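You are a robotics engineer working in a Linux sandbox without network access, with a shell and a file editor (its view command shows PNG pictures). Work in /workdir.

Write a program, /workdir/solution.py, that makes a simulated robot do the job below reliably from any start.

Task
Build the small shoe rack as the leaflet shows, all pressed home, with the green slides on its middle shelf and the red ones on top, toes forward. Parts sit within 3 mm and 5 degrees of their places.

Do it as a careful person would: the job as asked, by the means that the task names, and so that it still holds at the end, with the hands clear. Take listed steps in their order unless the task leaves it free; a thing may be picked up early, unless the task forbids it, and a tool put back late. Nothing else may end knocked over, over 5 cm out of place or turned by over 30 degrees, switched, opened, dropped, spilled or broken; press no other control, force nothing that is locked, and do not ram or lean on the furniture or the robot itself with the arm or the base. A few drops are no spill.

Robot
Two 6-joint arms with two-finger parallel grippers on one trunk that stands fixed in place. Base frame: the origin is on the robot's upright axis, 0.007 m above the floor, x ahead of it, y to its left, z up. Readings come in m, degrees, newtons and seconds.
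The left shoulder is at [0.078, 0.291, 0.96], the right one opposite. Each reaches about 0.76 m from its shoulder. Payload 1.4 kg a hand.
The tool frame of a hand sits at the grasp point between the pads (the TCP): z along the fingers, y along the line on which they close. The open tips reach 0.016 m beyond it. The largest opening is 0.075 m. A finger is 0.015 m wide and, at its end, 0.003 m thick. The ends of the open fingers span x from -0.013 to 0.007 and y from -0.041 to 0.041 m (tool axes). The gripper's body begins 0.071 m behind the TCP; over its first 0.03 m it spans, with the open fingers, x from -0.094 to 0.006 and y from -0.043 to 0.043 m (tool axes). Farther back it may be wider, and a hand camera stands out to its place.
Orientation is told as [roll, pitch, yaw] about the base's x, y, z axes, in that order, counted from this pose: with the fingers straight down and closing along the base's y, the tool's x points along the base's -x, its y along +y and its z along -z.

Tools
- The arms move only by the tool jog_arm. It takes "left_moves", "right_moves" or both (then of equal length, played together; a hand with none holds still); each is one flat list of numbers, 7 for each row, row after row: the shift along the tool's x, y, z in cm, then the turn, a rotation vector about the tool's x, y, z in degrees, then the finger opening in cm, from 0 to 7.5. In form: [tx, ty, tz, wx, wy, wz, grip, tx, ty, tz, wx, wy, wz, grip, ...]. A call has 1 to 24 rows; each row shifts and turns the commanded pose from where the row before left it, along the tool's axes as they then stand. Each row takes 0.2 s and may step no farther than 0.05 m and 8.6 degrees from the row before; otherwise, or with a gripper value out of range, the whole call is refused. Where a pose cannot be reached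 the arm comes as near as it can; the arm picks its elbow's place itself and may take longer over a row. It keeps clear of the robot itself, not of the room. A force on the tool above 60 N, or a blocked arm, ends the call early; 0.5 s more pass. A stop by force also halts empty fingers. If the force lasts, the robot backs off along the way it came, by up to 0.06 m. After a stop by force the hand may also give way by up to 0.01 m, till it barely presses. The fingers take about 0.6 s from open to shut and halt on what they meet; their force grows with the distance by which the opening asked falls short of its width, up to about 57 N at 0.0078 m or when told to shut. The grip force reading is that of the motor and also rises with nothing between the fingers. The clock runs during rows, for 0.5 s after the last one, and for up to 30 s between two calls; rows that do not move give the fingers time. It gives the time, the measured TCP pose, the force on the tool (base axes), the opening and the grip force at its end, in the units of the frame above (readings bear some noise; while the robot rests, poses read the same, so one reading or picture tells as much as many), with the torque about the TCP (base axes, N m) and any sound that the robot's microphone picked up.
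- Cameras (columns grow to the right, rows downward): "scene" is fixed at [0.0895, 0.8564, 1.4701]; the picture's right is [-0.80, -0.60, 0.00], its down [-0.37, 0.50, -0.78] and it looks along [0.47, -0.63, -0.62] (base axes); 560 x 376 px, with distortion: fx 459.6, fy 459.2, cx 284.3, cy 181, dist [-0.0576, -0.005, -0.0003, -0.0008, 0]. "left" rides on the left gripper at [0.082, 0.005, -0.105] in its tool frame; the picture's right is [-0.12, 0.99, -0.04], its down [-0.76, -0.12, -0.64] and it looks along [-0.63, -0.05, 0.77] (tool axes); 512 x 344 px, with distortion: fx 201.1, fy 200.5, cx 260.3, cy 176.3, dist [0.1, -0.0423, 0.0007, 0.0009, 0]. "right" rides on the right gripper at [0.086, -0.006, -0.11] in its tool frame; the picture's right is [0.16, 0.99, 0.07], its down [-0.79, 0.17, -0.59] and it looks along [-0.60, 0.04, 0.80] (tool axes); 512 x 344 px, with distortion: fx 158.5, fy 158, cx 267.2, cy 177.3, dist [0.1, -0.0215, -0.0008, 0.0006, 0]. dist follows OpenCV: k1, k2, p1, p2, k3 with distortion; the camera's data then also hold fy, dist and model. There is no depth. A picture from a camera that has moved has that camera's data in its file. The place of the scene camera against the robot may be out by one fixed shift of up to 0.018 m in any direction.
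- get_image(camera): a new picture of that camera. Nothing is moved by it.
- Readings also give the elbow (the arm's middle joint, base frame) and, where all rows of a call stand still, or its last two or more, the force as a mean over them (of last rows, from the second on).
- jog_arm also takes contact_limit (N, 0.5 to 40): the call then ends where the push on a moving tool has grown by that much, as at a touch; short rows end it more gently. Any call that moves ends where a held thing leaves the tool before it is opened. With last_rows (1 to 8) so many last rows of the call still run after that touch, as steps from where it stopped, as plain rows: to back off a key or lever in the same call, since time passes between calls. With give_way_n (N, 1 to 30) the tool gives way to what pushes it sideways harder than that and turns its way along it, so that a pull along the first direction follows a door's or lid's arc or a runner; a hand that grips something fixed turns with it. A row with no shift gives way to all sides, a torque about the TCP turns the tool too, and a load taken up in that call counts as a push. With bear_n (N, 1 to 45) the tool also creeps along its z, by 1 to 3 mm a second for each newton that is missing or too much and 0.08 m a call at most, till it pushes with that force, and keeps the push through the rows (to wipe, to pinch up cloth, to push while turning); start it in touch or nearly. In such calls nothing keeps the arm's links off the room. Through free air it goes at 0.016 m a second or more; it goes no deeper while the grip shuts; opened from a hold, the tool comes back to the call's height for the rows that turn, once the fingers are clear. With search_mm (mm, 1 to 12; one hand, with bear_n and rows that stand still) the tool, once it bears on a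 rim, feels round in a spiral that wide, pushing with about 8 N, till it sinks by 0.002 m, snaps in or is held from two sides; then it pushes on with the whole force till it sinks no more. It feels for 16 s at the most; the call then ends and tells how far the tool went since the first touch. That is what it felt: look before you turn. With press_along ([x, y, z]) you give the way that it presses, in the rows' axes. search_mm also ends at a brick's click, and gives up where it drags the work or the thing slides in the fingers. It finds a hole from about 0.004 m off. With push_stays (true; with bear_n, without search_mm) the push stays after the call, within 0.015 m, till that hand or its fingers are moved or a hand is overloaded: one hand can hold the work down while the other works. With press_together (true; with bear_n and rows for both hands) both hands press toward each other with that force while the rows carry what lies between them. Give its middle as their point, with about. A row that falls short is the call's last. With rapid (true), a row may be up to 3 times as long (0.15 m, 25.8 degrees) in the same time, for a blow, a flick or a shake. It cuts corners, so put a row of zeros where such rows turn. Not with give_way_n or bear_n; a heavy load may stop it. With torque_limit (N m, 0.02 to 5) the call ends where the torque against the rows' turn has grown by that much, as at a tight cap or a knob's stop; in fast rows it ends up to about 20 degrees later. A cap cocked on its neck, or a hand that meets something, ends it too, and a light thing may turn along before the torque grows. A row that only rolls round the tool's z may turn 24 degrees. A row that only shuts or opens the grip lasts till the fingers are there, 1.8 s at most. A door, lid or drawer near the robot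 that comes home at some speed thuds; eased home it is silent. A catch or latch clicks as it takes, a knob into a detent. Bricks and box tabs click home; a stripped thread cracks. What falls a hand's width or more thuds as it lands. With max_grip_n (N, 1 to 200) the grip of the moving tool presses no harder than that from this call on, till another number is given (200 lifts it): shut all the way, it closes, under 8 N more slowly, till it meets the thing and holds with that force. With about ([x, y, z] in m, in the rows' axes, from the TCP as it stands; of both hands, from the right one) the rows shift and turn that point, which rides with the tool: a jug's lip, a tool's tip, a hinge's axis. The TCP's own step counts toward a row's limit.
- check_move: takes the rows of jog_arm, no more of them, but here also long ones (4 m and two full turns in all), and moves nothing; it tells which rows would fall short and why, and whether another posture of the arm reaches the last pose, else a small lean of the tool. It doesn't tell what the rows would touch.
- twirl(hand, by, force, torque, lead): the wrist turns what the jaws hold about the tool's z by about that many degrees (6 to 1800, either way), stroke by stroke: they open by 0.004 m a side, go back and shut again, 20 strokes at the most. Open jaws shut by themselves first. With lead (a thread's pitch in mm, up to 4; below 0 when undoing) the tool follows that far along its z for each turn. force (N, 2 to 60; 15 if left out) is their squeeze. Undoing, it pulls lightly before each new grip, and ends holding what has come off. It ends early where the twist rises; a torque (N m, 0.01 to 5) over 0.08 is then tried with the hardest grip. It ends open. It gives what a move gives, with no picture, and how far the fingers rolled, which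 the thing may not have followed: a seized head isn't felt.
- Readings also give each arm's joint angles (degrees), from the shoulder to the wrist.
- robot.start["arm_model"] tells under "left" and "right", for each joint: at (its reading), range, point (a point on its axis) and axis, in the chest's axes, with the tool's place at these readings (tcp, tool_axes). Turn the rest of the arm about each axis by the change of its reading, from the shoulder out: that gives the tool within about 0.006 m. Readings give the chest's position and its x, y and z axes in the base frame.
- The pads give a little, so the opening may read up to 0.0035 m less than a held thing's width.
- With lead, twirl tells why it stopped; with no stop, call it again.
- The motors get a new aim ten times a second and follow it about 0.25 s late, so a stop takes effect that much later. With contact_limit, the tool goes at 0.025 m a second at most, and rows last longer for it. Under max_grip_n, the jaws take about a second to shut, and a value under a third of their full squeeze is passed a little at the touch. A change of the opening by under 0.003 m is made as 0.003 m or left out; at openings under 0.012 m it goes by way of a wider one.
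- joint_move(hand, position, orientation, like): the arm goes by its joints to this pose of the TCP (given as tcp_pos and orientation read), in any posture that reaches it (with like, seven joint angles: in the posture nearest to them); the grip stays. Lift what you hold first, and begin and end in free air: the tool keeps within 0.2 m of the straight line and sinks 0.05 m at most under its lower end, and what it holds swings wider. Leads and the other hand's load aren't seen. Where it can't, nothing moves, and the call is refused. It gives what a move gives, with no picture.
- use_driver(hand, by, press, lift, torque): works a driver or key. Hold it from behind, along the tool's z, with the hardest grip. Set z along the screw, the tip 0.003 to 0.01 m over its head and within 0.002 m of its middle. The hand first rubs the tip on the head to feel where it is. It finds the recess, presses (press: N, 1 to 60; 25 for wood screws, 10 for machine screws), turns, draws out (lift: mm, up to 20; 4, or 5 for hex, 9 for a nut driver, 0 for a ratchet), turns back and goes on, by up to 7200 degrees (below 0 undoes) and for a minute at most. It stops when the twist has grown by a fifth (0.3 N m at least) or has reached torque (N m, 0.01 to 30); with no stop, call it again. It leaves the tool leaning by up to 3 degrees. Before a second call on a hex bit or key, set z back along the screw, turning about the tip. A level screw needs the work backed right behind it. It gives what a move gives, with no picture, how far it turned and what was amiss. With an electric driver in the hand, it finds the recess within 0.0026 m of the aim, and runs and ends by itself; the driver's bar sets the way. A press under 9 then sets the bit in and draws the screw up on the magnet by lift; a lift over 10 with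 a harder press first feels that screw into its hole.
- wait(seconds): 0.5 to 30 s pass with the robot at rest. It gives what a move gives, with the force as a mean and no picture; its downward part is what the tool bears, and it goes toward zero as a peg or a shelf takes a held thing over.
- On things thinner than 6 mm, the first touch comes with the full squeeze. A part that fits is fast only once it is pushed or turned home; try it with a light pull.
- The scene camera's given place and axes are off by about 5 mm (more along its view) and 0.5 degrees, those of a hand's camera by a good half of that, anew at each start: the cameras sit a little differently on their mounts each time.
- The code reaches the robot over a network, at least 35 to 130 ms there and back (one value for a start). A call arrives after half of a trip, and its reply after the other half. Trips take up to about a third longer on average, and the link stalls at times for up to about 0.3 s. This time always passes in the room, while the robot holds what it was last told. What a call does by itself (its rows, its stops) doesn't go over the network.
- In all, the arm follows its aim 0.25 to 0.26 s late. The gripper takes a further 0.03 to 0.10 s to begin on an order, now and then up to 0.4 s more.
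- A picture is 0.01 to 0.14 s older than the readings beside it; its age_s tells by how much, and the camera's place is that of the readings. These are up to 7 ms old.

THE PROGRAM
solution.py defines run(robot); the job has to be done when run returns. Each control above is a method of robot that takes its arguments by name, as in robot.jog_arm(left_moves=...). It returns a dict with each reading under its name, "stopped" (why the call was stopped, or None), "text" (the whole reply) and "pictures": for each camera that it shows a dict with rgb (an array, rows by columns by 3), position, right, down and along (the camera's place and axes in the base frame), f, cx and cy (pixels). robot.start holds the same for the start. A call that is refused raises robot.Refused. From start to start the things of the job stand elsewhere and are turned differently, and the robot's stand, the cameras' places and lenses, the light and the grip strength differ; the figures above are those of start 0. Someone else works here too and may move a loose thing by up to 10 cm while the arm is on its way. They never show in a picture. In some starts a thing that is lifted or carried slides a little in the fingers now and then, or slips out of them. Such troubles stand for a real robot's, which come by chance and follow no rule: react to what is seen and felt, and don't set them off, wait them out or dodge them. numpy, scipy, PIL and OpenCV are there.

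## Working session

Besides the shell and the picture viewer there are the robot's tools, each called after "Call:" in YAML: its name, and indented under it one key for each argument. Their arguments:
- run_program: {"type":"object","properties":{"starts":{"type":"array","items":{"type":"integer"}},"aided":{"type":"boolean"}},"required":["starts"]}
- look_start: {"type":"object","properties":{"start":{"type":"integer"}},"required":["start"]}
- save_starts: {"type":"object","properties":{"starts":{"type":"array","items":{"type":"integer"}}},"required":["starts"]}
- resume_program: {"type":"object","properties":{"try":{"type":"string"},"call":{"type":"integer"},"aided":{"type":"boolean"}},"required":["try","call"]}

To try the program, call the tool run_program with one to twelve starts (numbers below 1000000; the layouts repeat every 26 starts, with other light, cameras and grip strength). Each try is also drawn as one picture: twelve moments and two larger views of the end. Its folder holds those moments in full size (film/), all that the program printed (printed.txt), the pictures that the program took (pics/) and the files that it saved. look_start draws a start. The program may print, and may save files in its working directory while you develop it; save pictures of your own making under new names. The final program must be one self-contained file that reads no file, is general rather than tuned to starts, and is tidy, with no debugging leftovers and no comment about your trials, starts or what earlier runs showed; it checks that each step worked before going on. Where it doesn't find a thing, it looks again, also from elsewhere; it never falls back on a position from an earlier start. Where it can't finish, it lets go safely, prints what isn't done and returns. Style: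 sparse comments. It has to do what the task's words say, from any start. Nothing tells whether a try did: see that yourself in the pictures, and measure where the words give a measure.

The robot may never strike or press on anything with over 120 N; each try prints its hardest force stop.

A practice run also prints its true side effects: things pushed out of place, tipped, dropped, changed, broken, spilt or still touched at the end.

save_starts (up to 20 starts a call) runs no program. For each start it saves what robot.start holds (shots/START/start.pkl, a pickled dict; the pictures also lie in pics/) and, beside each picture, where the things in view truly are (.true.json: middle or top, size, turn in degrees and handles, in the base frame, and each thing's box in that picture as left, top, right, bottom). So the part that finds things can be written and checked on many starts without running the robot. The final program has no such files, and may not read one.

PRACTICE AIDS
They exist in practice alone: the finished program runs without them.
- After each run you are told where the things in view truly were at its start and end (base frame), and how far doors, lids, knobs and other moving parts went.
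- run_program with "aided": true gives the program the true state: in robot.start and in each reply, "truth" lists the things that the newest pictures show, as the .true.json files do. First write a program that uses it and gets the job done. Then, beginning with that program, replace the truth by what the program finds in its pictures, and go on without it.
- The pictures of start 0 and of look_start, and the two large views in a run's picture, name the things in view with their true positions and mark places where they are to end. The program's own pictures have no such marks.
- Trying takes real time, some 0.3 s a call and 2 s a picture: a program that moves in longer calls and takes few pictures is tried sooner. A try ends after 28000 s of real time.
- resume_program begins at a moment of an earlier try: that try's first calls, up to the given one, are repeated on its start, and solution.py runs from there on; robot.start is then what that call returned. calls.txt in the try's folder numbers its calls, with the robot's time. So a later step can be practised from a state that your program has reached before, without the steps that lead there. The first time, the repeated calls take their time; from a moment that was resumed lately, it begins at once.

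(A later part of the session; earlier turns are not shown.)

```bash
cd /workdir && cat src/job.py
```

```text
# ---------------------------------------------------------------- the job

SPRING_BACK = 0.0008  # of a slide, towards its heel, when its strap is let go


class Landings:
    """Learns from missed landings how the arm drifts as it sinks, and where a hole that is known so roughly may yet be."""

    def __init__(self, rng, doubt):
        self.holes, self.odds = rng.normal(0, doubt, (300, 2)), np.ones(300)
        self.spot = self.aim = np.zeros(2)
        self.drifts = [np.zeros(2)]

    def chance(self, spot):
        return np.exp(-(length(self.holes - spot[..., None, :]) / 0.0011) ** 2)

    def missed(self, start, end):
        self.drifts.append(np.clip(0.7 * (end - start), -0.002, 0.002))
        self.odds *= 1 - 0.85 * self.chance(start + self.drifts[-1])
        self.spot = self.holes[np.argmax(self.chance(self.holes) @ self.odds)]
        self.aim = self.spot - np.sum(self.drifts, 0) / (len(self.drifts) - 0.7)


class Job:
    def __init__(self, robot):
        self.world = World(robot.start)
        self.arms = Arms(robot, self.world)
        self.eyes = Eyes(robot, self.world, self.arms)
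        self.planner = Planner(self.world)
        self.failures = 0

    def take(self, hand, thing, grip):
        """Closes the hand on a thing."""
        world, arms = self.world, self.arms
        company = [world.block, thing] if thing.parent is world.block else [thing]
        cameras = [hand] + [other for other in SIDE if other == thing.parent] + ["scene"]
        planned = world.place(thing) @ grip.T
        arms.opening[hand] = grip.opening
        arms.travel(hand, arms.standoff(hand, planned, 0.05))
        for distance, stride in ((0.035, 0.015), (0, 0.008)):
            self.eyes.confirm(cameras, company)
            if gap(planned, world.place(thing) @ grip.T)[0] > 0.02 or thing in world.fallen() and world.overlaps(thing):
                raise Trouble(f"the {thing.name} has moved")
            arms.opening[hand], T = self.planner.entry(hand, thing, grip)
            arms.glide(hand, backed(world.place(thing) @ T, distance), stride)
        self.eyes.look(cameras, company)
        log("grip miss", pd(inv(world.place(thing) @ T) @ world.hand(hand)), "nudge", mm(gap(T, grip.T)[0]), mm(arms.opening[hand]))
        if gap(world.place(thing) @ T, world.hand(hand))[0] > 0.002:
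            arms.glide(hand, world.place(thing) @ T, 0.004)
        arms.grip(hand, 0, 25 if thing.shape is SLIDE else 200)
        log("width", world.width[hand], grip.width)
        if not {SLIDE: 0.5, SHELF: 0.75, TUBE: 0.95}[thing.shape] * grip.width - 0.002 < world.width[hand] < 1.1 * grip.width + 0.002:
            world.attach(thing, None if thing.parent is world.block else thing.parent)
            raise Trouble(f"the fingers missed the {thing.name}")
        thing.girth = max(grip.width, world.width[hand])
        world.attach(thing, hand)
        world.loosen(thing, spread([0.5, 2 + 1000 * gap(T, grip.T)[0], 0.5], [2, 0.5, 2]), world.hand(hand))
        world.assume(lambda X: untwist(world.relative(thing, hand, X) @ grip.T)[:, 1::2], spread(0.4, 0.7)[1::2])

    def fetch(self, hand, thing, grip):
        self.arms.park(OTHER[hand])
        self.take(hand, thing, grip)
        self.arms.back_off(hand, 0.04, UP)

    def carrying(self, hand, place):
        """The hand's pose at which what it holds has this place."""
        return place @ inv(self.world.relative(self.world.held(hand), hand))

    def carry(self, hand, place, height):
        """Takes what the hand holds to some height over a place; ends early, telling False, if it slides in the fingers."""
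        world, thing = self.world, self.world.held(hand)
        held = world.relative(thing, hand)
        if world.roofed(thing):
            raise Trouble(f"the {thing.name} is still under a shelf")

        def steady():
            self.eyes.look([hand] if thing.shape is TUBE else [hand, "scene"], [thing])
            log("slip", pd(world.relative(thing, hand) @ inv(held)))
            far, turn = gap(inv(held), inv(world.relative(thing, hand)))
            return far < 0.008 and turn < 5

        return self.arms.travel(hand, self.arms.standoff(hand, self.carrying(hand, place), height, UP), steady)

    def release(self, hand, parent=None):
        world, thing = self.world, self.world.held(hand)
        self.arms.relax(hand)
        if thing:
            world.attach(thing, parent)
            world.loosen(thing, spread(1.5, 1.5))
        self.arms.grip(hand, min((thing.girth if thing else world.width[hand]) + 0.015, OPEN))
        self.arms.back_off(hand, 0.04)

    def hand_over(self, giver, meeting):
        thing, (place, grip) = self.world.held(giver), meeting
        if self.carry(giver, place, 0):
            self.take(OTHER[giver], thing, grip)
            self.release(giver)

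    def put_down(self, hand, place):
        if self.carry(hand, place, 0.03):
            self.arms.glide(hand, self.carrying(hand, place), 0.01)
            self.release(hand)

    def regrip(self, hand, goal):
        """Works towards a hold that suits the goal; failing that, towards any other hold."""
        thing, meet, lay = self.world.held(hand), (self.planner.meeting, self.hand_over), (self.planner.station, self.put_down)
        for aim, (plan, act) in itertools.product((goal, None), {TUBE: [meet], SHELF: [meet, lay], SLIDE: [lay]}[thing.shape]):
            found = plan(hand, aim)
            if found is not None:
                return act(hand, found)
        raise Trouble(f"the {thing.name} can't be gripped anew")

    def bring(self, things, parent, T):
        """Brings one of the things over pose T in the parent; tells the hand and the pose for the way round it is held."""
        world, planner = self.world, self.planner
        for _ in range(12):
            goal = world.within(parent, T)
            hand = next((hand for hand in SIDE if world.held(hand)), None)
            if hand is None:
                self.fetch(*planner.pick(things, goal))
                continue
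            things = [world.held(hand)]
            self.arms.park(OTHER[hand])
            way = planner.delivery(hand, goal)
            if way is None:
                self.regrip(hand, goal)
            elif self.carry(hand, world.within(parent, T @ way), 0.035):
                return hand, T @ way
        raise Trouble(f"no grip suits the {things[0].name}")

    def miss(self, thing, parent, T, spots, X=None):
        """How far the thing's spots lie from where they would at pose T in the parent."""
        return apply(self.world.place(thing, X) - self.world.within(parent, T, X), spots * self.world.size)

    def lower(self, hand, parent, T, spots, depth, play):
        """Sets what the hand holds down at pose T, where its spots go in by depth if they are no farther off than play."""
        world, arms, thing = self.world, self.arms, self.world.held(hand)
        T, landings = shift(z=depth) @ T, Landings(world.rng, 0.0014 if depth else 0)

        def goal(height):
            return self.carrying(hand, shift(*landings.aim, height) @ world.within(parent, T))

        def look():
            self.eyes.look([hand, OTHER[hand]], [parent, thing])
            miss = self.miss(thing, parent, T, spots)
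            log("seen", *mm(miss), arms.force[hand], "aim", mm(landings.aim))
            return miss[:, :2], miss[:, 2]

        def arrived():
            if depth:
                return heights.max() < -depth * world.size / 2 and length(aside).max() < 0.0035
            borne = arms.force[hand][2] > free + 3
            return heights.mean() < (0.003 if borne else 0.001) and length(aside).max() < play + 0.0003

        for turn in range(4):
            if turn % 2 == 0:
                self.eyes.watch(OTHER[hand], [parent, thing], apply(world.within(parent, T), spots * world.size) + 0.01 * UP)
            self.eyes.confirm([OTHER[hand], hand, "scene"], [parent, thing])
            arms.glide(hand, goal(0.014))
            for n in range(6):
                arms.approach(hand, goal(0.003 if n else 0.006), 0.008 * UP, n > 0)
                (aside, heights), free = look(), arms.force[hand][2]
                start, play = aside, play + 0.00005
                if length(aside - landings.aim).max() > play and heights.max() > -0.002:
                    continue
                for _ in range(3):
                    arms.sink(hand, heights.mean() + 0.001 + depth * (0.33 if heights.max() > -0.002 else 0.8))
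                    aside, heights = look()
                    if arrived():
                        return
                    astray = length(aside - landings.spot).max() > (play if heights.max() > -0.002 else 0.0035)
                    if astray or arms.force[hand][2] > free + 7:
                        break
                landings.missed(start.mean(0), aside.mean(0))
                log("landed beside")
                if thing.shape is TUBE and arms.force[hand][2] > free + 2.5:
                    world.assume(lambda X: self.miss(thing, parent, T, spots, X)[..., 2], [0.0012])
                if arms.force[hand][2] > free + 7:
                    break
            arms.glide(hand, shift(z=0.02 - heights.min()) @ world.hand(hand), 0.008)
        raise Trouble(f"the {thing.name} didn't get to its place")

    def push(self, thing, spots):
        """Presses a part home with the shut fingers, a hand on each spot."""
        world, arms = self.world, self.arms
        pushes = self.planner.pushes(thing, apply(world.place(thing), spots * world.size))
        for hand in SIDE:
            self.arms.park(hand)
        for hand, T, _ in pushes:
            log("push", hand, 180 - tilt_of(T), _)
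            arms.opening[hand] = 0
            arms.travel(hand, arms.standoff(hand, world.place(thing) @ T, 0.03, UP))
            self.eyes.confirm([hand, "scene"], [thing])
            arms.glide(hand, shift(z=0.014) @ world.place(thing) @ T)
            for again in (False, True, True):
                over = shift(z=0.005) @ world.place(thing) @ T
                if not again or gap(over, world.hand(hand))[0] > 0.002:
                    arms.approach(hand, over, 0.008 * UP, again)
                    self.eyes.look([hand], [thing])
            log("push miss", pd(inv(shift(z=0.005) @ world.place(thing) @ T) @ world.hand(hand)))
            arms.sink(hand, (world.hand(hand) - world.place(thing) @ T)[2, 3])
        arms.press({hand: apply(world.hand(hand), contact) for hand, _, contact in pushes}, 19 if len(spots) > 1 else 24)
        world.stir(thing.root(), 1.5, 0.5)
        for hand, _, _ in pushes:
            arms.back_off(hand, 0.03, UP)

    def fit(self, things, parent, home, spots, tops):
        """Puts one of the things at pose home, where it enters at its spots, and presses on its tops till it snaps in."""
        world, arms = self.world, self.arms
        thing = next((thing for thing in things if thing.parent is parent), None)
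        if thing is None:
            hand, T = self.bring(things, parent, home)
            thing, spots = world.held(hand), apply(inv(T) @ home, spots)
            self.lower(hand, parent, T, spots, SOCKET_DEPTH, 0.001 if thing.shape is TUBE else 0.0008)
            if thing.shape is TUBE:
                start = world.hand(hand)[:3, 3]
                arms.press({hand: start}, 19)
                thing.T = shift(*(start[2] - world.hand(hand)[2, 3]) * world.hand(hand)[2, :3]) @ thing.T
                world.stir(parent.root(), 1.5, 0.5)
                if not arms.snaps:
                    self.eyes.confirm([OTHER[hand], hand], [parent, thing])
                    log("after pressing", mm(self.miss(thing, parent, T, spots)))
                    if length(self.miss(thing, parent, T, spots) / [0.0025, 0.0025, 0.008]) > 1:
                        arms.back_off(hand, 0.03, UP)
                        raise Trouble("the tube isn't in its socket")
            world.put(thing, parent, home, spread([0.3, 0.3, 1.5], 0.3 if arms.snaps else 1))
            self.release(hand)
        if not arms.snaps:
            self.push(thing, tops)
        if not arms.snaps:
            raise Trouble(f"the {thing.name} didn't snap in")
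        world.put(thing, parent, home, spread(0.3, 0.15))
        thing.done = True

    def set_tube(self, shelf, corner):
        tubes = [tube for tube in self.world.tubes if not tube.done]
        if self.world.relative(self.world.shelves[1], self.world.block)[0, 3] > 0:
            tubes.reverse()  # the block is emptied from the side where the next shelf lies
        self.fit(tubes, shelf, self.world.facing(shelf) @ shift(*corner - SOCKET_DEPTH * UP), 0 * UP[None], TUBE_LENGTH * UP[None])

    def set_shelf(self, shelf, below):
        self.fit([shelf], below, self.world.facing(below) @ shift(z=STOREY), CORNERS - SHELF_HEIGHT * UP, HUBS)

    def berth(self, shelf, side):
        """A slide's place on a shelf, with its toe towards the robot."""
        return self.world.facing(shelf) @ pose(rz(-90), (side * SLIDE_AT, 0, 0))

    def lies_at(self, slide, shelf, home, play):
        self.eyes.confirm([*SIDE, "scene"], [shelf, slide])
        off = untwist(inv(home) @ self.world.relative(slide, shelf))
        log("slide off", pd(twist(off)))
        return length(off[:2]) < play and abs(off[2]) < 0.004 and length(off[3:]) < np.radians(3.5)

    def set_slide(self, colour, shelf, side):
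        world, home = self.world, self.berth(shelf, side)
        slides = [slide for slide in world.slides if slide.colour == colour and not slide.done]
        hand = self.bring(slides, shelf, home)[0]
        slide = world.held(hand)
        self.lower(hand, shelf, home @ shift(SPRING_BACK), SLIDE_SPOTS, 0, 0.0011)
        self.release(hand, shelf)
        world.assume(lambda X: untwist(inv(home) @ world.relative(slide, shelf, X))[:, 2:5], spread(0.4, 0.5)[2:5])
        slide.done = self.lies_at(slide, shelf, home, 0.0019 + 0.00013 * self.failures)
        if not slide.done:
            raise Trouble(f"the {slide.name} lies off its place")

    def check_slide(self, colour, shelf, side):
        """Sets a slide anew if it hasn't stayed in its place."""
        world, home = self.world, self.berth(shelf, side)
        for slide in world.slides:
            if slide.done and gap(home, world.relative(slide, shelf))[0] < SLIDE_AT:
                slide.done = False
                world.stir(slide, 1, 1)
                self.eyes.watch("left", [shelf, slide], apply(world.place(slide), SLIDE_SPOTS))
                slide.done = self.lies_at(slide, shelf, home, 0.0026)
                if slide.done:
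                    return
        self.set_slide(colour, shelf, side)

    def steps(self):
        world, checks = self.world, []
        blue, cream, pink = world.shelves

        def reach(spot):
            return min(length(apply(world.place(blue) @ world.facing(blue), spot) - arm_base(hand)) for hand in SIDE)

        for below, above, colour in ((blue, cream, "green"), (cream, pink, "red")):
            for corner in sorted(CORNERS, key=lambda corner: (-corner[1], -reach(corner))):
                yield f"a tube on the {below.name}", self.set_tube, (below, corner)
            yield from checks
            yield f"the {above.name}", self.set_shelf, (above, below)
            sides = sorted((1, -1), key=lambda side: -reach([side * SLIDE_AT, 0, 0]))
            for side in sides:
                yield f"a {colour} slide", self.set_slide, (colour, above, side)
            checks = [(f"the check of a {colour} slide", self.check_slide, (colour, above, side)) for side in sides]
        yield from checks

    def draw_back(self):
        """Takes the hands out into free air; one that is shut without a proper hold opens first."""
        world, arms = self.world, self.arms
        for hand in SIDE:
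            thing = world.held(hand)
            if thing and world.width[hand] < 0.003:
                thing.parent = thing.T = None
            with contextlib.suppress(Trouble):
                if world.held(hand) or arms.opening[hand]:
                    arms.back_off(hand, 0, UP if thing else None)
                else:
                    self.release(hand)

    def attempt(self, step, *arguments):
        self.arms.snaps = 0
        for self.failures in range(7):
            self.planner.whim = max(self.failures - 1, 0) / 2
            try:
                return step(*arguments)
            except (Trouble, np.linalg.LinAlgError):
                log("TROUBLE", sys.exc_info()[1])
                self.draw_back()
                self.eyes.review()
        step(*arguments)

    def let_go(self):
        self.draw_back()
        for hand in SIDE:
            for _ in range(3):
                place = self.world.held(hand) and self.planner.station(hand, None)
                with contextlib.suppress(Trouble):
                    if place is not None:
                        self.put_down(hand, place)
            with contextlib.suppress(Trouble):
                if not self.world.held(hand):
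                    self.arms.park(hand)


def run(robot):
    job, left = Job(robot), ["the whole rack"]
    try:
        job.eyes.survey()
        steps = list(job.steps())
        for n, (_, step, arguments) in enumerate(steps):
            left = [name for name, _, _ in steps[n:]]
            job.attempt(step, *arguments)
    except Exception as trouble:
        print(f"Stopped because {trouble}. Not done: {', '.join(left)}.")
    finally:
        job.let_go()
```

```bash
cd /workdir && cat src/arms.py; rm -f runs/0[0-3]*/v*.pkl; df -h . | tail -1
```

```text
# ---------------------------------------------------------------- moving the arms

OPEN = 0.075
ASLANT = -tool_axes(*combinations(range(0, 360, 15), (30, 60, 75)))[..., 2]
PARKED = {"left": pose(tool_axes(40, 28), (0.22, 0.43, 1.05)), "right": pose(tool_axes(0, 28), (0.26, -0.31, 1.05))}
RAISED = {hand: pose(tool_axes(5 * side, 72), (0.3, 0.32 * side, 1.28)) for hand, side in SIDE.items()}


class Trouble(Exception):
    """A step didn't go as it should."""


class Arms:
    """Moves the soft, sticky arms so that the hands truly get where they should."""

    STICKING = np.array([0.1, 0.3, 0.15, 0.6, 0.45, 0.4])
    SCATTER = np.array([0.1, 0.15, 0.25, 0.25, 0.2, 0.2])
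    BENDING = 0.00033  # metres for each newton on the hand

    def __init__(self, robot, world):
        self.robot, self.world = robot, world
        self.aim = dict(world.q)
        self.opening = {hand: min(world.width[hand], OPEN) for hand in SIDE}
        self.droop = {hand: np.zeros(6) for hand in SIDE}
        self.force = {hand: np.zeros(3) for hand in SIDE}
        self.snaps, self.stopped, self.reply, self.adrift = 0, None, robot.start, set(SIDE)

    def note(self, reply):
        self.reply = reply
        self.world.read(reply)
        self.force = {hand: np.array(reply[hand + "_contact_force"]) for hand in SIDE}
        self.snaps += sum(line.count("snap") for line in reply["text"].split("\n") if "heard" in line)
        self.stopped = reply["stopped"] or ("out of reach" if "out of reach" in reply["text"] else None)

    def anchor(self, hand):
        """Makes the commanded pose, from which the rows count and which a stop changes, that of the aim."""
        T = forward(hand, self.aim[hand])[0]
        turn = Rotation.from_matrix(T[:3, :3] @ DOWN_TOOL).as_euler("xyz", degrees=True)
        with contextlib.suppress(self.robot.Refused):
            self.note(self.robot.joint_move(hand=hand, position=T[:3, 3].tolist(), orientation=turn.tolist(),
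                                            like=list(self.reply[hand + "_joint angles"])))
            if not self.stopped:
                self.adrift.remove(hand)

    def send(self, paths, pressing=False, **options):
        """Runs the hands' aims through lists of joint angles, a row for each, and lets the arms come to rest."""
        for hand in self.adrift & set(paths):
            self.anchor(hand)
        longest = max(len(path) for path in paths.values()) + 2
        for first in range(0, longest, 24):
            moves, aims = {}, {}
            for hand, path in paths.items():
                q = np.asarray(path)[np.minimum(np.arange(first, min(first + 24, longest)), len(path) - 1)]
                T = forward(hand, np.vstack([self.aim[hand], q]))[0]
                steps = untwist(inv(T[:-1]) @ T[1:])
                rows = np.c_[100 * steps[:, :3], np.degrees(steps[:, 3:]), np.full(len(q), 100 * self.opening[hand])]
                moves[hand + "_moves"], aims[hand] = rows.ravel().tolist(), q[-1]
            try:
                reply = self.robot.jog_arm(**moves, **options)
            except self.robot.Refused as refusal:
                raise Trouble(f"a move was refused: {refusal}")
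            self.aim.update(aims)
            self.note(reply)
            if self.stopped:
                self.adrift = set(SIDE)
                self.aim.update({hand: self.world.q[hand] for hand in paths})
                if pressing:
                    return
                raise Trouble(f"a move ended early: {self.stopped}")

    def paced(self, hand, path, stride):
        """Rows along a path of joint angles, at most stride apart, easing in and out."""
        path = np.vstack([self.aim[hand], path])
        path = np.vstack([np.linspace(a, b, 2 + int(np.abs(b - a).max()))[1:] for a, b in zip(path, path[1:])])
        path = np.vstack([self.aim[hand], path])
        T = forward(hand, path)[0]
        far, turn = gap(T[:-1], T[1:])
        run = np.r_[0, np.cumsum(np.maximum(far / stride, turn / min(8.2, 250 * stride)) + 1e-9)]
        n = int(np.ceil(run[-1] + (1 if run[-1] > 2 else 0)))
        pace = np.r_[0.5, np.ones(n - 2), 0.5] if n > 3 else np.ones(n)
        at = np.cumsum(pace) / pace.sum() * run[-1]
        return np.stack([np.interp(at, run, joint) for joint in path.T], 1)

    def lead(self, hand, change):
        """How far the aims must lie beyond the joints to move them by this change."""
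        return self.droop[hand] + self.STICKING * np.clip(change / 0.1, -1, 1)

    def learn(self, hand, change):
        miss = self.aim[hand] - self.world.q[hand] - self.lead(hand, change)
        self.droop[hand] += np.clip(miss, -0.8, 0.8) * 0.5 * (np.abs(change) > 0.3)

    def relax(self, hand):
        """Takes the pull off the joints, so that they stay put."""
        self.send({hand: self.paced(hand, [self.world.q[hand] + self.droop[hand]], 0.02)})

    def grip(self, hand, opening, force=200):
        self.opening[hand] = opening
        self.send({hand: [self.aim[hand]]}, max_grip_n=force)

    def joints(self, hand, goal):
        q, room = self.world.joints_for(hand, goal)
        if np.min(room) < 0:
            raise Trouble("a pose is out of reach")
        return q

    def glide(self, hand, goal, stride=0.015):
        """A straight move."""
        here, q = self.world.hand(hand), self.world.q[hand]
        path = self.joints(hand, blend(here, goal, np.linspace(0, 1, 2 + int(gap(here, goal)[0] / 0.01))[1:]))
        leads = self.lead(hand, np.diff(np.vstack([q, path]), axis=0))
        self.send({hand: self.paced(hand, np.vstack([q + leads[0], path + leads]), stride)})

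    def approach(self, hand, goal, back, again=False):
        """Draws back and comes to the goal with each joint running one way, so that the last miss can be taken off."""
        q, off = self.joints(hand, np.array([goal, shift(*back) @ goal]))
        if again:
            aim, way, reached = self.approached
            aim = aim + (q - reached) - 0.4 * np.clip(q - reached, -self.SCATTER, self.SCATTER)
        else:
            way = np.where(q > off, 1, -1)
            aim = q + self.lead(hand, way)
        swing = np.maximum(2 * self.STICKING + 2 * self.SCATTER - np.abs(q - off), 0)
        self.send({hand: self.paced(hand, [self.world.q[hand] + off - q, aim + off - q - way * swing, aim + off - q, aim], 0.004)})
        self.approached = aim, way, self.world.q[hand]
        self.learn(hand, way)

    def sink(self, hand, depth):
        """Goes on straight down after an approach."""
        here = self.world.hand(hand)
        change = self.joints(hand, shift(z=-depth) @ here) - self.world.q[hand]
        self.send({hand: self.paced(hand, [self.aim[hand] + change], 0.003)})

    def press(self, points, most):
        """Hands bear straight down on their points, harder and harder, till something snaps or an aim leads a joint by most."""
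        rest = {hand: self.world.q[hand] for hand in points}
        trim = {hand: np.zeros(6) for hand in points}

        def sunk(hand):
            return (forward(hand, rest[hand])[0] - forward(hand, self.world.q[hand])[0])[2, 3]

        for force in (8, 16, 23, 29, 34, 39, 44):
            paths, spent = {}, []
            for hand, q in rest.items():
                lead = trim[hand] + force * 0.7 ** (len(points) - 1) * yielding(hand, q, points[hand])
                share = min(most / np.abs(lead).max(), 1)
                paths[hand] = self.paced(hand, [np.clip(q + share * lead, JOINT_LOW, JOINT_HIGH)], 0.012)
                spent.append(share < 1)
            if self.snaps:
                break
            self.send(paths, pressing=True)
            if all(spent) or self.stopped or max(map(sunk, rest)) > 0.014 + 0.0006 * force:
                break
            for hand, q in rest.items():
                trim[hand][3:] += 0.7 * (q - self.world.q[hand])[3:]
        for hand, q in rest.items():  # only what the arm has bent is taken back, lest fingers that have slid pull the part out
            lowered = shift(z=min(self.BENDING * self.force[hand][2] - sunk(hand), 0)) @ forward(hand, q)[0]
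            rest[hand] = np.clip(inverse(hand, lowered)[0], JOINT_LOW, JOINT_HIGH)
        for pressing in (True, False):
            if pressing or self.stopped:
                self.send({hand: self.paced(hand, [q], 0.025) for hand, q in rest.items()}, pressing)

    def room(self, hand, q, obstacles, width=None):
        """Clearance of the arm and what it holds, at each of a stack of joint angles."""
        world, held = self.world, self.world.held(hand)
        centres, radii = world.balls(hand, q, width)
        load = apply(world.hand(hand, q=q), apply(world.relative(held, hand), held.shape.points * world.size) if held else FINGER_GAP)
        centres, radii = np.concatenate([load, centres], -2), np.r_[np.zeros(load.shape[-2]), radii]
        own = self_distance(centres[..., HAND_BALLS, :], radii[HAND_BALLS], centres[..., UPPER_ARM_BALLS, :])
        return np.min([2 * own, clearance(centres, radii, *obstacles[0]), ball_distance(centres, radii, *obstacles[1]) - 0.015], 0)

    def standoff(self, hand, T, least, ways=None):
        """The nearest pose, at least so far off T along one of the ways, that has free air round it."""
        world, steps = self.world, np.arange(17)
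        poses = pose(T[:3, :3], T[:3, 3] + np.atleast_2d(way_off(T) if ways is None else ways)[:, None] * steps[:, None] / 100)
        q, room = world.joints_for(hand, poses)
        width = max(self.opening[hand], world.width[hand])
        clear, passage = (self.room(hand, q, world.obstacles(hand, [world.held(hand)], solid), width) for solid in (True, False))
        cut_off = np.minimum.accumulate(passage, 1) < min(passage[0, 0], 0) - (0.008 if len(poses) == 1 else 0.001)
        beyond_reach = (np.minimum.accumulate(room, 1) < 1) & (steps > 0)
        merit = np.minimum(clear, 0.02) + np.minimum(steps - 100 * least, 0) - 0.5 * cut_off - 99 * beyond_reach - steps / 1e6
        return poses.reshape(-1, 4, 4)[merit.argmax()]

    def way_out(self, hand):
        """A pose in free air that the empty hand gets to, turning as it goes, with the least touching."""
        world = self.world
        moves = world.rng.normal([0, 0, -0.025, 0, 0, 0], spread([35, 12, 25], [6, 15, 6]), (2000, 1, 6))
        poses = world.hand(hand) @ twist(moves * np.linspace(0.1, 1, 10)[:, None])
        q, room = world.joints_for(hand, poses)
        keep = np.argsort(-np.minimum(room, 1).min(1))[:400]
        obstacles = world.obstacles(hand, solid=False)
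        touch = clearance(*world.balls(hand, q[keep]), *obstacles[0]).min(1, initial=0.003)
        return poses[keep[np.argmax(4 * touch + np.minimum(self.room(hand, q[keep, -1], obstacles), 0.02))], -1]

    def back_off(self, hand, least, way=None):
        world, held = self.world, self.world.held(hand)
        self.glide(hand, self.standoff(hand, world.hand(hand), least, ASLANT if held and world.roofed(held) else way))
        for _ in range(2):
            if not held and self.room(hand, world.q[hand], world.obstacles(hand, solid=False)) < 0.003:
                log("way out")
                self.glide(hand, self.way_out(hand), 0.008)

    def vias(self, hand, start, goal, scatter):
        """Postures strewn round the straight way, mostly above it."""
        rng, n = self.world.rng, int(400 * scatter)
        poses = forward(hand, start + rng.choice([0, 0, 0.3, 0.5, 0.7, 1, 1], (n, 1)) * (goal - start))[0]
        size = rng.uniform(0.1, scatter, (n, 1))
        poses[:, :3, 3] += size * rng.normal([-0.04, 0, 0.07], 0.06, (n, 3))
        outward = rz(bearing(hand, poses[:, :3, 3]))[..., 1] * rng.normal(-0.1, 0.2, (n, 1))
        poses[:, :3, :3] = rot(size * (outward + rng.normal(0, 0.3, (n, 1)) * UP)) @ poses[:, :3, :3]
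        q, room = inverse(hand, poses)
        return q[room > 5]

    def route(self, hand, goal):
        """Corners of a path in joint angles that keeps clear of everything."""
        world, start = self.world, self.world.q[hand]
        obstacles = world.obstacles(hand, [world.held(hand)])
        width = max(world.width[hand], self.opening[hand])
        A, B = forward(hand, np.array([start, goal]))[0]
        ends = self.room(hand, np.array([start, goal]), obstacles, width) - 0.003

        def shortfall(q):
            T = forward(hand, q)[0]
            needed = np.minimum(np.minimum(ends[0] + 0.25 * gap(T, A)[0], ends[1] + 0.25 * gap(T, B)[0]), 0.022)
            return needed - self.room(hand, q, obstacles, width)

        @functools.cache
        def blocked(a, b):
            return shortfall(np.linspace(a, b, 3 + int(np.abs(np.subtract(a, b)).max() / 2.5))).max()

        for scatter, allowed in ((1.6, 0), (4, 0), (4, 0.006), (1.6, 0.012), (4, 0.012)):
            vias = self.vias(hand, start, goal, scatter)
            nodes = np.vstack([start, goal, vias[shortfall(vias) < allowed][:int(60 * scatter)]])
            far = effort(nodes[:, None] - nodes) + 10 * (1 - np.eye(len(nodes)))
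            nodes = [tuple(node) for node in nodes]
            for i, j in zip(*np.unravel_index(np.argsort(far[0][:, None] + far + far[1], None), far.shape)):
                if all(blocked(nodes[a], nodes[b]) <= allowed for a, b in ((0, i), (j, 1), (i, j))):
                    return [nodes[k] for k in dict.fromkeys([0, i, j, 1])]
        raise Trouble("no clear way for the arm")

    def travel(self, hand, goal, check=None):
        """Goes by a clear way. With a check, it does so in legs and ends, telling False, where the check fails."""
        corners = np.array(self.route(hand, self.joints(hand, goal)))
        change = corners[-1] - corners[-2]
        corners[-1] += self.lead(hand, change)
        rows = self.paced(hand, corners[1:], 0.01)
        for leg in np.array_split(rows, 1 + len(rows) // 24 if check else 1):
            self.send({hand: self.paced(hand, leg, 0.035 if check else 0.045)})
            if check and not check():
                return False
        self.learn(hand, change)
        return True

    def park(self, hand):
        carried = self.world.held(OTHER[hand])
        goal = (RAISED if carried and carried.shape is SHELF else PARKED)[hand]
        if gap(self.world.hand(hand), goal)[0] > 0.03:
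            self.opening[hand] = OPEN
            self.travel(hand, goal)
/dev/vda        252G   43G   39G  53% /
```

Call:
run_program:
  starts: [168,176,178,179,180,181,182,183,184,185]

```text
start 168: the program ran to its end; ended at 1096 s after 899 calls; force stops 0; side effects: none; picture: runs/048_start168/film.png
truly, at the start (base frame, m): small blue shelf middle [0.505, -0.05, 0.774], turned -76.0 degrees; small green slide middle [0.634, -0.411, 0.784], turned 55.0 degrees; small green slide middle [0.482, -0.449, 0.784], turned 34.0 degrees; small red slide middle [0.431, 0.323, 0.784], turned -170.0 degrees; small red slide middle [0.258, 0.293, 0.784], turned -157.0 degrees; small cream shelf middle [0.392, 0.182, 0.774], turned 14.0 degrees; small pink shelf middle [0.454, -0.314, 0.768], turned -163.0 degrees; short tube middle [0.417, -0.184, 0.83], turned 152.0 degrees; short tube middle [0.37, -0.2, 0.83], turned 111.0 degrees; short tube middle [0.394, -0.115, 0.83], turned 26.0 degrees; short tube middle [0.347, -0.132, 0.83], turned -2.0 degrees; short tube middle [0.37, -0.047, 0.83], turned 22.0 degrees; short tube middle [0.323, -0.063, 0.83], turned 29.0 degrees; short tube middle [0.346, 0.022, 0.83], turned 3.0 degrees; short tube middle [0.299, 0.006, 0.83], turned -32.0 degrees; tube block middle [0.358, -0.089, 0.772], turned 109.0 degrees
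truly, at the end (base frame, m): small blue shelf middle [0.505, -0.05, 0.774], turned -75.0 degrees; small green slide middle [0.519, -0.108, 0.95], turned -166.0 degrees; small green slide middle [0.489, 0.006, 0.95], turned -165.0 degrees; small red slide middle [0.489, 0.006, 1.085], turned -166.0 degrees; small red slide middle [0.52, -0.107, 1.085], turned -166.0 degrees; small cream shelf middle [0.505, -0.05, 0.909], turned 104.0 degrees; small pink shelf middle [0.505, -0.05, 1.044], turned -76.0 degrees; short tube middle [0.477, -0.205, 0.978], turned 148.0 degrees; short tube middle [0.603, -0.172, 0.978], turned 92.0 degrees; short tube middle [0.532, 0.104, 0.978], turned 51.0 degrees; short tube middle [0.406, 0.072, 0.978], turned 7.0 degrees; short tube middle [0.478, -0.205, 0.843], turned -13.0 degrees; short tube middle [0.406, 0.071, 0.843], turned 54.0 degrees; short tube middle [0.604, -0.172, 0.843], turned -106.0 degrees; short tube middle [0.532, 0.104, 0.843], turned 98.0 degrees; tube block middle [0.36, -0.089, 0.772], turned 109.0 degrees
DONE
['a pose is out of reach']
cpu 155 MB 574

start 176: the program ran to its end; ended at 964 s after 758 calls; force stops 0; side effects: none; picture: runs/048_start176/film.png
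truly, at the start (base frame, m): small blue shelf middle [0.581, -0.169, 0.775], turned -88.0 degrees; small green slide middle [0.382, 0.212, 0.785], turned 17.0 degrees; small green slide middle [0.448, -0.533, 0.785], turned -160.0 degrees; small red slide middle [0.574, 0.198, 0.785], turned 5.0 degrees; small red slide middle [0.622, -0.565, 0.785], turned -147.0 degrees; small cream shelf middle [0.524, -0.407, 0.775], turned 179.0 degrees; small pink shelf middle [0.527, 0.081, 0.775], turned 1.0 degrees; short tube middle [0.388, -0.045, 0.829], turned 25.0 degrees; short tube middle [0.436, -0.046, 0.829], turned 56.0 degrees; short tube middle [0.386, -0.114, 0.829], turned 133.0 degrees; short tube middle [0.433, -0.116, 0.829], turned -89.0 degrees; short tube middle [0.383, -0.184, 0.829], turned -116.0 degrees; short tube middle [0.431, -0.185, 0.829], turned 137.0 degrees; short tube middle [0.381, -0.253, 0.829], turned 57.0 degrees; short tube middle [0.428, -0.255, 0.829], turned 47.0 degrees; tube block middle [0.408, -0.15, 0.773], turned -92.0 degrees
truly, at the end (base frame, m): small blue shelf middle [0.615, -0.153, 0.775], turned -102.0 degrees; small green slide middle [0.606, -0.215, 0.944], turned 174.0 degrees; small green slide middle [0.615, -0.104, 0.944], turned 173.0 degrees; small red slide middle [0.574, 0.198, 0.785], turned 5.0 degrees; small red slide middle [0.622, -0.565, 0.785], turned -147.0 degrees; small cream shelf middle [0.615, -0.153, 0.904], turned -102.0 degrees; small pink shelf middle [0.528, 0.08, 0.775], turned 1.0 degrees; short tube middle [0.389, -0.045, 0.829], turned 26.0 degrees; short tube middle [0.437, -0.046, 0.829], turned 56.0 degrees; short tube middle [0.429, -0.381, 0.768], turned 163.0 degrees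; short tube middle [0.435, -0.116, 0.829], turned -89.0 degrees; short tube middle [0.583, -0.006, 0.841], turned -142.0 degrees; short tube middle [0.526, -0.274, 0.841], turned 127.0 degrees; short tube middle [0.705, -0.032, 0.841], turned 47.0 degrees; short tube middle [0.648, -0.3, 0.841], turned -9.0 degrees; tube block middle [0.41, -0.15, 0.773], turned -91.0 degrees
FAILED at 7 Trouble("the cream shelf isn't seen where it should be")
["the cream shelf isn't seen where it should be", "the cream shelf isn't seen where it should be", "the tube isn't in its socket", "the tube isn't in its socket", "the tube isn't in its socket", "the cream shelf isn't seen where it should be", 'a pose is out of reach']
cpu 123 MB 401

start 178: the program ran to its end; ended at 1104 s after 894 calls; force stops 0; side effects: none; picture: runs/048_start178/film.png
truly, at the start (base frame, m): small blue shelf middle [0.455, 0.172, 0.766], turned -80.0 degrees; small green slide middle [0.302, 0.546, 0.776], turned -158.0 degrees; small green slide middle [0.436, -0.224, 0.776], turned 27.0 degrees; small red slide middle [0.577, -0.178, 0.776], turned -143.0 degrees; small red slide middle [0.447, 0.588, 0.776], turned 8.0 degrees; small cream shelf middle [0.359, 0.426, 0.766], turned -163.0 degrees; small pink shelf middle [0.484, -0.069, 0.766], turned -167.0 degrees; short tube middle [0.363, 0.04, 0.819], turned 134.0 degrees; short tube middle [0.316, 0.032, 0.819], turned 149.0 degrees; short tube middle [0.351, 0.107, 0.819], turned -59.0 degrees; short tube middle [0.305, 0.1, 0.819], turned 131.0 degrees; short tube middle [0.34, 0.175, 0.819], turned -179.0 degrees; short tube middle [0.294, 0.167, 0.819], turned -142.0 degrees; short tube middle [0.329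, 0.243, 0.819], turned 120.0 degrees; short tube middle [0.283, 0.235, 0.819], turned 93.0 degrees; tube block middle [0.323, 0.137, 0.764], turned 99.0 degrees
truly, at the end (base frame, m): small blue shelf middle [0.46, 0.174, 0.766], turned -80.0 degrees; small green slide middle [0.469, 0.12, 0.933], turned -170.0 degrees; small green slide middle [0.451, 0.229, 0.933], turned -169.0 degrees; small red slide middle [0.47, 0.121, 1.06], turned -169.0 degrees; small red slide middle [0.45, 0.229, 1.06], turned -169.0 degrees; small cream shelf middle [0.46, 0.174, 0.893], turned 101.0 degrees; small pink shelf middle [0.46, 0.174, 1.021], turned -80.0 degrees; short tube middle [0.424, 0.03, 0.958], turned 166.0 degrees; short tube middle [0.496, 0.318, 0.958], turned -73.0 degrees; short tube middle [0.545, 0.053, 0.958], turned 144.0 degrees; short tube middle [0.424, 0.03, 0.831], turned 124.0 degrees; short tube middle [0.375, 0.296, 0.831], turned -156.0 degrees; short tube middle [0.496, 0.318, 0.831], turned -135.0 degrees; short tube middle [0.545, 0.052, 0.831], turned 96.0 degrees; tube block middle [0.33, 0.133, 0.764], turned 98.0 degrees
DONE
['the green slide lies off its place']
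cpu 151 MB 387

start 179: the program ran to its end; ended at 987 s after 752 calls; force stops 0; side effects: none; picture: runs/048_start179/film.png
truly, at the start (base frame, m): small blue shelf middle [0.537, 0.07, 0.774], turned -97.0 degrees; small green slide middle [0.539, -0.299, 0.785], turned -10.0 degrees; small green slide middle [0.338, -0.291, 0.785], turned 175.0 degrees; small red slide middle [0.438, 0.471, 0.785], turned -175.0 degrees; small red slide middle [0.631, 0.44, 0.785], turned 154.0 degrees; small cream shelf middle [0.513, 0.321, 0.774], turned 173.0 degrees; small pink shelf middle [0.453, -0.166, 0.774], turned 173.0 degrees; short tube middle [0.348, 0.187, 0.831], turned -6.0 degrees; short tube middle [0.398, 0.187, 0.831], turned -153.0 degrees; short tube middle [0.348, 0.115, 0.831], turned -95.0 degrees; short tube middle [0.398, 0.114, 0.831], turned -88.0 degrees; short tube middle [0.348, 0.042, 0.831], turned -23.0 degrees; short tube middle [0.397, 0.042, 0.831], turned -7.0 degrees; short tube middle [0.347, -0.031, 0.831], turned 44.0 degrees; short tube middle [0.397, -0.031, 0.831], turned -14.0 degrees; tube block middle [0.373, 0.078, 0.772], turned -90.0 degrees
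truly, at the end (base frame, m): small blue shelf middle [0.537, 0.069, 0.774], turned -97.0 degrees; small green slide middle [0.544, 0.127, 0.951], turned 174.0 degrees; small green slide middle [0.53, 0.012, 0.951], turned 174.0 degrees; small red slide middle [0.529, 0.011, 1.086], turned 173.0 degrees; small red slide middle [0.543, 0.128, 1.086], turned 173.0 degrees; small cream shelf middle [0.537, 0.069, 0.909], turned -97.0 degrees; small pink shelf middle [0.537, 0.069, 1.044], turned -97.0 degrees; short tube middle [0.584, -0.081, 0.843], turned -8.0 degrees; short tube middle [0.619, 0.203, 0.843], turned -99.0 degrees; short tube middle [0.49, 0.219, 0.843], turned -102.0 degrees; short tube middle [0.455, -0.065, 0.843], turned -80.0 degrees; short tube middle [0.489, 0.219, 0.978], turned 61.0 degrees; short tube middle [0.619, 0.203, 0.978], turned 16.0 degrees; short tube middle [0.585, -0.081, 0.978], turned 38.0 degrees; short tube middle [0.455, -0.065, 0.978], turned -35.0 degrees
DONE
["the tube isn't in its socket"]
cpu 122 MB 423

start 180: the program ran to its end; ended at 1034 s after 793 calls; force stops 0; side effects: none; picture: runs/048_start180/film.png
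truly, at the start (base frame, m): small blue shelf middle [0.468, 0.116, 0.775], turned 83.0 degrees; small green slide middle [0.282, -0.264, 0.785], turned 6.0 degrees; small green slide middle [0.5, 0.516, 0.785], turned 5.0 degrees; small red slide middle [0.43, -0.271, 0.785], turned -169.0 degrees; small red slide middle [0.35, 0.515, 0.785], turned 41.0 degrees; small cream shelf middle [0.418, 0.379, 0.775], turned -172.0 degrees; small pink shelf middle [0.374, -0.127, 0.775], turned 173.0 degrees; short tube middle [0.298, 0.015, 0.83], turned 97.0 degrees; short tube middle [0.251, 0.026, 0.83], turned -1.0 degrees; short tube middle [0.313, 0.085, 0.83], turned 145.0 degrees; short tube middle [0.265, 0.095, 0.83], turned -171.0 degrees; short tube middle [0.328, 0.155, 0.83], turned 40.0 degrees; short tube middle [0.28, 0.165, 0.83], turned -22.0 degrees; short tube middle [0.343, 0.225, 0.83], turned 35.0 degrees; short tube middle [0.295, 0.235, 0.83], turned 155.0 degrees; tube block middle [0.297, 0.125, 0.773], turned 78.0 degrees
truly, at the end (base frame, m): small blue shelf middle [0.464, 0.12, 0.775], turned 84.0 degrees; small green slide middle [0.468, 0.177, 0.948], turned 174.0 degrees; small green slide middle [0.457, 0.064, 0.948], turned 174.0 degrees; small red slide middle [0.469, 0.177, 1.081], turned 174.0 degrees; small red slide middle [0.457, 0.062, 1.081], turned 174.0 degrees; small cream shelf middle [0.464, 0.12, 0.907], turned -96.0 degrees; small pink shelf middle [0.464, 0.12, 1.04], turned -96.0 degrees; short tube middle [0.385, -0.013, 0.975], turned 30.0 degrees; short tube middle [0.416, 0.266, 0.975], turned 109.0 degrees; short tube middle [0.543, 0.252, 0.975], turned -135.0 degrees; short tube middle [0.512, -0.027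, 0.975], turned -151.0 degrees; short tube middle [0.385, -0.013, 0.843], turned -28.0 degrees; short tube middle [0.415, 0.266, 0.843], turned -16.0 degrees; short tube middle [0.512, -0.027, 0.843], turned -140.0 degrees; tube block middle [0.299, 0.124, 0.773], turned 78.0 degrees
DONE
[]
cpu 167 MB 442

start 181: the program ran to its end; ended at 1297 s after 941 calls; force stops 0; side effects: none; picture: runs/048_start181/film.png
truly, at the start (base frame, m): small blue shelf middle [0.516, 0.111, 0.769], turned -106.0 degrees; small green slide middle [0.344, 0.522, 0.779], turned -180.0 degrees; small green slide middle [0.584, 0.494, 0.779], turned 14.0 degrees; small red slide middle [0.384, -0.286, 0.779], turned 8.0 degrees; small red slide middle [0.545, -0.288, 0.779], turned 167.0 degrees; small cream shelf middle [0.486, -0.151, 0.769], turned 1.0 degrees; small pink shelf middle [0.49, 0.364, 0.769], turned 176.0 degrees; short tube middle [0.367, 0.024, 0.824], turned 83.0 degrees; short tube middle [0.319, 0.027, 0.824], turned 158.0 degrees; short tube middle [0.371, 0.095, 0.824], turned -112.0 degrees; short tube middle [0.323, 0.097, 0.824], turned 150.0 degrees; short tube middle [0.375, 0.165, 0.824], turned -141.0 degrees; short tube middle [0.327, 0.168, 0.824], turned -129.0 degrees; short tube middle [0.379, 0.235, 0.824], turned 49.0 degrees; short tube middle [0.331, 0.238, 0.824], turned -11.0 degrees; tube block middle [0.349, 0.131, 0.767], turned 87.0 degrees
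truly, at the end (base frame, m): small blue shelf middle [0.514, 0.112, 0.769], turned -106.0 degrees; small green slide middle [0.5, 0.058, 0.941], turned 165.0 degrees; small green slide middle [0.531, 0.166, 0.941], turned 165.0 degrees; small red slide middle [0.53, 0.167, 1.072], turned 164.0 degrees; small red slide middle [0.497, 0.058, 1.072], turned 165.0 degrees; small cream shelf middle [0.514, 0.112, 0.9], turned 74.0 degrees; small pink shelf middle [0.514, 0.112, 1.031], turned 74.0 degrees; short tube middle [0.613, 0.228, 0.836], turned -170.0 degrees; short tube middle [0.537, -0.039, 0.836], turned 103.0 degrees; short tube middle [0.415, -0.004, 0.836], turned 175.0 degrees; short tube middle [0.537, -0.039, 0.967], turned 123.0 degrees; short tube middle [0.492, 0.263, 0.836], turned 160.0 degrees; short tube middle [0.613, 0.228, 0.967], turned -21.0 degrees; short tube middle [0.491, 0.263, 0.967], turned 141.0 degrees; short tube middle [0.415, -0.004, 0.967], turned -4.0 degrees; tube block middle [0.351, 0.131, 0.767], turned 86.0 degrees
DONE
['a move ended early: stopped in row 9 (right hand):', 'a move ended early: stopped in row 7 (left hand): ', "the red slide isn't seen where it should be"]
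cpu 241 MB 392

start 182: the program ran to its end; ended at 1127 s after 845 calls; force stops 0; side effects: none; picture: runs/048_start182/film.png
truly, at the start (base frame, m): small blue shelf middle [0.548, 0.076, 0.759], turned -88.0 degrees; small green slide middle [0.398, 0.409, 0.769], turned 28.0 degrees; small green slide middle [0.543, 0.46, 0.769], turned -178.0 degrees; small red slide middle [0.446, -0.339, 0.769], turned 9.0 degrees; small red slide middle [0.615, -0.324, 0.769], turned 12.0 degrees; small cream shelf middle [0.532, -0.167, 0.759], turned 0.0 degrees; small pink shelf middle [0.466, 0.303, 0.759], turned -165.0 degrees; short tube middle [0.405, -0.053, 0.811], turned 18.0 degrees; short tube middle [0.359, -0.055, 0.811], turned 171.0 degrees; short tube middle [0.402, 0.014, 0.811], turned 82.0 degrees; short tube middle [0.356, 0.012, 0.811], turned -16.0 degrees; short tube middle [0.399, 0.081, 0.811], turned -179.0 degrees; short tube middle [0.353, 0.079, 0.811], turned 3.0 degrees; short tube middle [0.396, 0.148, 0.811], turned -175.0 degrees; short tube middle [0.35, 0.146, 0.811], turned -59.0 degrees; tube block middle [0.378, 0.046, 0.757], turned 93.0 degrees
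truly, at the end (base frame, m): small blue shelf middle [0.556, 0.072, 0.759], turned -84.0 degrees; small green slide middle [0.55, 0.126, 0.922], turned -174.0 degrees; small green slide middle [0.561, 0.02, 0.922], turned -176.0 degrees; small red slide middle [0.561, 0.02, 1.047], turned -174.0 degrees; small red slide middle [0.549, 0.125, 1.047], turned -174.0 degrees; small cream shelf middle [0.556, 0.072, 0.884], turned -84.0 degrees; small pink shelf middle [0.556, 0.072, 1.009], turned 96.0 degrees; short tube middle [0.628, -0.054, 0.823], turned -40.0 degrees; short tube middle [0.508, -0.065, 0.823], turned 129.0 degrees; short tube middle [0.603, 0.21, 0.823], turned 174.0 degrees; short tube middle [0.509, -0.065, 0.948], turned -73.0 degrees; short tube middle [0.483, 0.198, 0.823], turned -175.0 degrees; short tube middle [0.483, 0.198, 0.948], turned 81.0 degrees; short tube middle [0.629, -0.054, 0.948], turned 129.0 degrees; short tube middle [0.603, 0.21, 0.948], turned -12.0 degrees
DONE
["the tube isn't in its socket"]
cpu 152 MB 431

start 183: the program ran to its end; ended at 1139 s after 861 calls; force stops 0; side effects: none; picture: runs/048_start183/film.png
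truly, at the start (base frame, m): small blue shelf middle [0.575, 0.02, 0.762], turned -112.0 degrees; small green slide middle [0.519, 0.422, 0.772], turned 8.0 degrees; small green slide middle [0.567, -0.358, 0.772], turned 155.0 degrees; small red slide middle [0.7, 0.388, 0.772], turned 173.0 degrees; small red slide middle [0.41, -0.319, 0.772], turned 16.0 degrees; small cream shelf middle [0.579, 0.269, 0.762], turned -9.0 degrees; small pink shelf middle [0.532, -0.217, 0.762], turned -18.0 degrees; short tube middle [0.467, 0.157, 0.815], turned -175.0 degrees; short tube middle [0.51, 0.14, 0.815], turned 137.0 degrees; short tube middle [0.442, 0.094, 0.815], turned 102.0 degrees; short tube middle [0.485, 0.077, 0.815], turned 43.0 degrees; short tube middle [0.417, 0.031, 0.815], turned 92.0 degrees; short tube middle [0.46, 0.014, 0.815], turned 175.0 degrees; short tube middle [0.392, -0.032, 0.815], turned 71.0 degrees; short tube middle [0.435, -0.049, 0.815], turned 85.0 degrees; tube block middle [0.451, 0.054, 0.76], turned -112.0 degrees
truly, at the end (base frame, m): small blue shelf middle [0.574, 0.02, 0.762], turned -113.0 degrees; small green slide middle [0.596, 0.07, 0.927], turned 157.0 degrees; small green slide middle [0.553, -0.03, 0.927], turned 157.0 degrees; small red slide middle [0.596, 0.07, 1.052], turned 158.0 degrees; small red slide middle [0.555, -0.029, 1.052], turned 158.0 degrees; small cream shelf middle [0.574, 0.02, 0.888], turned -113.0 degrees; small pink shelf middle [0.574, 0.02, 1.013], turned 67.0 degrees; short tube middle [0.682, 0.119, 0.826], turned -131.0 degrees; short tube middle [0.57, 0.166, 0.826], turned -178.0 degrees; short tube middle [0.579, -0.126, 0.826], turned 69.0 degrees; short tube middle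 [0.682, 0.119, 0.952], turned 12.0 degrees; short tube middle [0.467, -0.08, 0.826], turned 107.0 degrees; short tube middle [0.57, 0.166, 0.952], turned 158.0 degrees; short tube middle [0.467, -0.08, 0.952], turned 144.0 degrees
DONE
['the red slide lies off its place']
cpu 140 MB 421

start 184: the program ran to its end; ended at 1237 s after 988 calls; force stops 0; side effects: none; picture: runs/048_start184/film.png
truly, at the start (base frame, m): small blue shelf middle [0.568, -0.034, 0.763], turned -93.0 degrees; small green slide middle [0.398, -0.421, 0.775], turned 7.0 degrees; small green slide middle [0.559, -0.445, 0.775], turned -161.0 degrees; small red slide middle [0.461, 0.385, 0.775], turned -139.0 degrees; small red slide middle [0.592, 0.37, 0.775], turned 12.0 degrees; small cream shelf middle [0.484, 0.224, 0.763], turned 4.0 degrees; small pink shelf middle [0.446, -0.292, 0.758], turned -180.0 degrees; short tube middle [0.421, -0.15, 0.822], turned -12.0 degrees; short tube middle [0.37, -0.15, 0.822], turned 81.0 degrees; short tube middle [0.422, -0.075, 0.822], turned -69.0 degrees; short tube middle [0.37, -0.074, 0.822], turned -57.0 degrees; short tube middle [0.423, 0.001, 0.822], turned -10.0 degrees; short tube middle [0.371, 0.001, 0.822], turned 33.0 degrees; short tube middle [0.424, 0.076, 0.822], turned -135.0 degrees; short tube middle [0.372, 0.077, 0.822], turned -146.0 degrees; tube block middle [0.397, -0.037, 0.761], turned 89.0 degrees
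truly, at the end (base frame, m): small blue shelf middle [0.57, -0.036, 0.763], turned -93.0 degrees; small green slide middle [0.564, -0.096, 0.947], turned 176.0 degrees; small green slide middle [0.573, 0.025, 0.947], turned 177.0 degrees; small red slide middle [0.572, 0.024, 1.087], turned 177.0 degrees; small red slide middle [0.567, -0.095, 1.087], turned 176.0 degrees; small cream shelf middle [0.57, -0.036, 0.904], turned -94.0 degrees; small pink shelf middle [0.57, -0.036, 1.044], turned -93.0 degrees; short tube middle [0.493, -0.18, 0.976], turned -75.0 degrees; short tube middle [0.628, -0.188, 0.976], turned 48.0 degrees; short tube middle [0.511, 0.117, 0.976], turned 4.0 degrees; short tube middle [0.493, -0.18, 0.835], turned -34.0 degrees; short tube middle [0.647, 0.108, 0.976], turned 6.0 degrees; short tube middle [0.629, -0.188, 0.835], turned -32.0 degrees; short tube middle [0.646, 0.108, 0.835], turned -47.0 degrees; short tube middle [0.511, 0.117, 0.835], turned -59.0 degrees; tube block middle [0.399, -0.037, 0.761], turned 90.0 degrees
DONE
['the green slide lies off its place', 'the red slide lies off its place']
cpu 181 MB 440

start 185: the program ran to its end; ended at 1083 s after 825 calls; force stops 0; side effects: none; picture: runs/048_start185/film.png
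truly, at the start (base frame, m): small blue shelf middle [0.536, 0.178, 0.76], turned -82.0 degrees; small green slide middle [0.512, 0.578, 0.771], turned 5.0 degrees; small green slide middle [0.606, -0.2, 0.771], turned 1.0 degrees; small red slide middle [0.439, -0.227, 0.771], turned 1.0 degrees; small red slide middle [0.335, 0.549, 0.771], turned 5.0 degrees; small cream shelf middle [0.384, 0.427, 0.755], turned 7.0 degrees; small pink shelf middle [0.517, -0.077, 0.76], turned 7.0 degrees; short tube middle [0.41, 0.044, 0.819], turned 139.0 degrees; short tube middle [0.358, 0.043, 0.819], turned 84.0 degrees; short tube middle [0.407, 0.12, 0.819], turned 147.0 degrees; short tube middle [0.356, 0.118, 0.819], turned -152.0 degrees; short tube middle [0.405, 0.195, 0.819], turned 158.0 degrees; short tube middle [0.353, 0.193, 0.819], turned -136.0 degrees; short tube middle [0.402, 0.27, 0.819], turned -106.0 degrees; short tube middle [0.351, 0.268, 0.819], turned -6.0 degrees; tube block middle [0.38, 0.156, 0.758], turned 92.0 degrees
truly, at the end (base frame, m): small blue shelf middle [0.532, 0.182, 0.76], turned -82.0 degrees; small green slide middle [0.54, 0.122, 0.943], turned -172.0 degrees; small green slide middle [0.525, 0.241, 0.943], turned -172.0 degrees; small red slide middle [0.539, 0.122, 1.083], turned -172.0 degrees; small red slide middle [0.525, 0.242, 1.083], turned -172.0 degrees; small cream shelf middle [0.532, 0.182, 0.9], turned -82.0 degrees; small pink shelf middle [0.532, 0.182, 1.04], turned 98.0 degrees; short tube middle [0.445, 0.319, 0.972], turned 127.0 degrees; short tube middle [0.485, 0.026, 0.972], turned 107.0 degrees; short tube middle [0.579, 0.337, 0.972], turned -177.0 degrees; short tube middle [0.619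, 0.044, 0.972], turned -146.0 degrees; short tube middle [0.485, 0.026, 0.832], turned -152.0 degrees; short tube middle [0.445, 0.319, 0.832], turned -174.0 degrees; short tube middle [0.578, 0.338, 0.832], turned -57.0 degrees; short tube middle [0.619, 0.044, 0.832], turned 45.0 degrees; tube block middle [0.384, 0.155, 0.758], turned 92.0 degrees
DONE
[]
cpu 145 MB 409
```

View /workdir/runs/048_start176/film.png

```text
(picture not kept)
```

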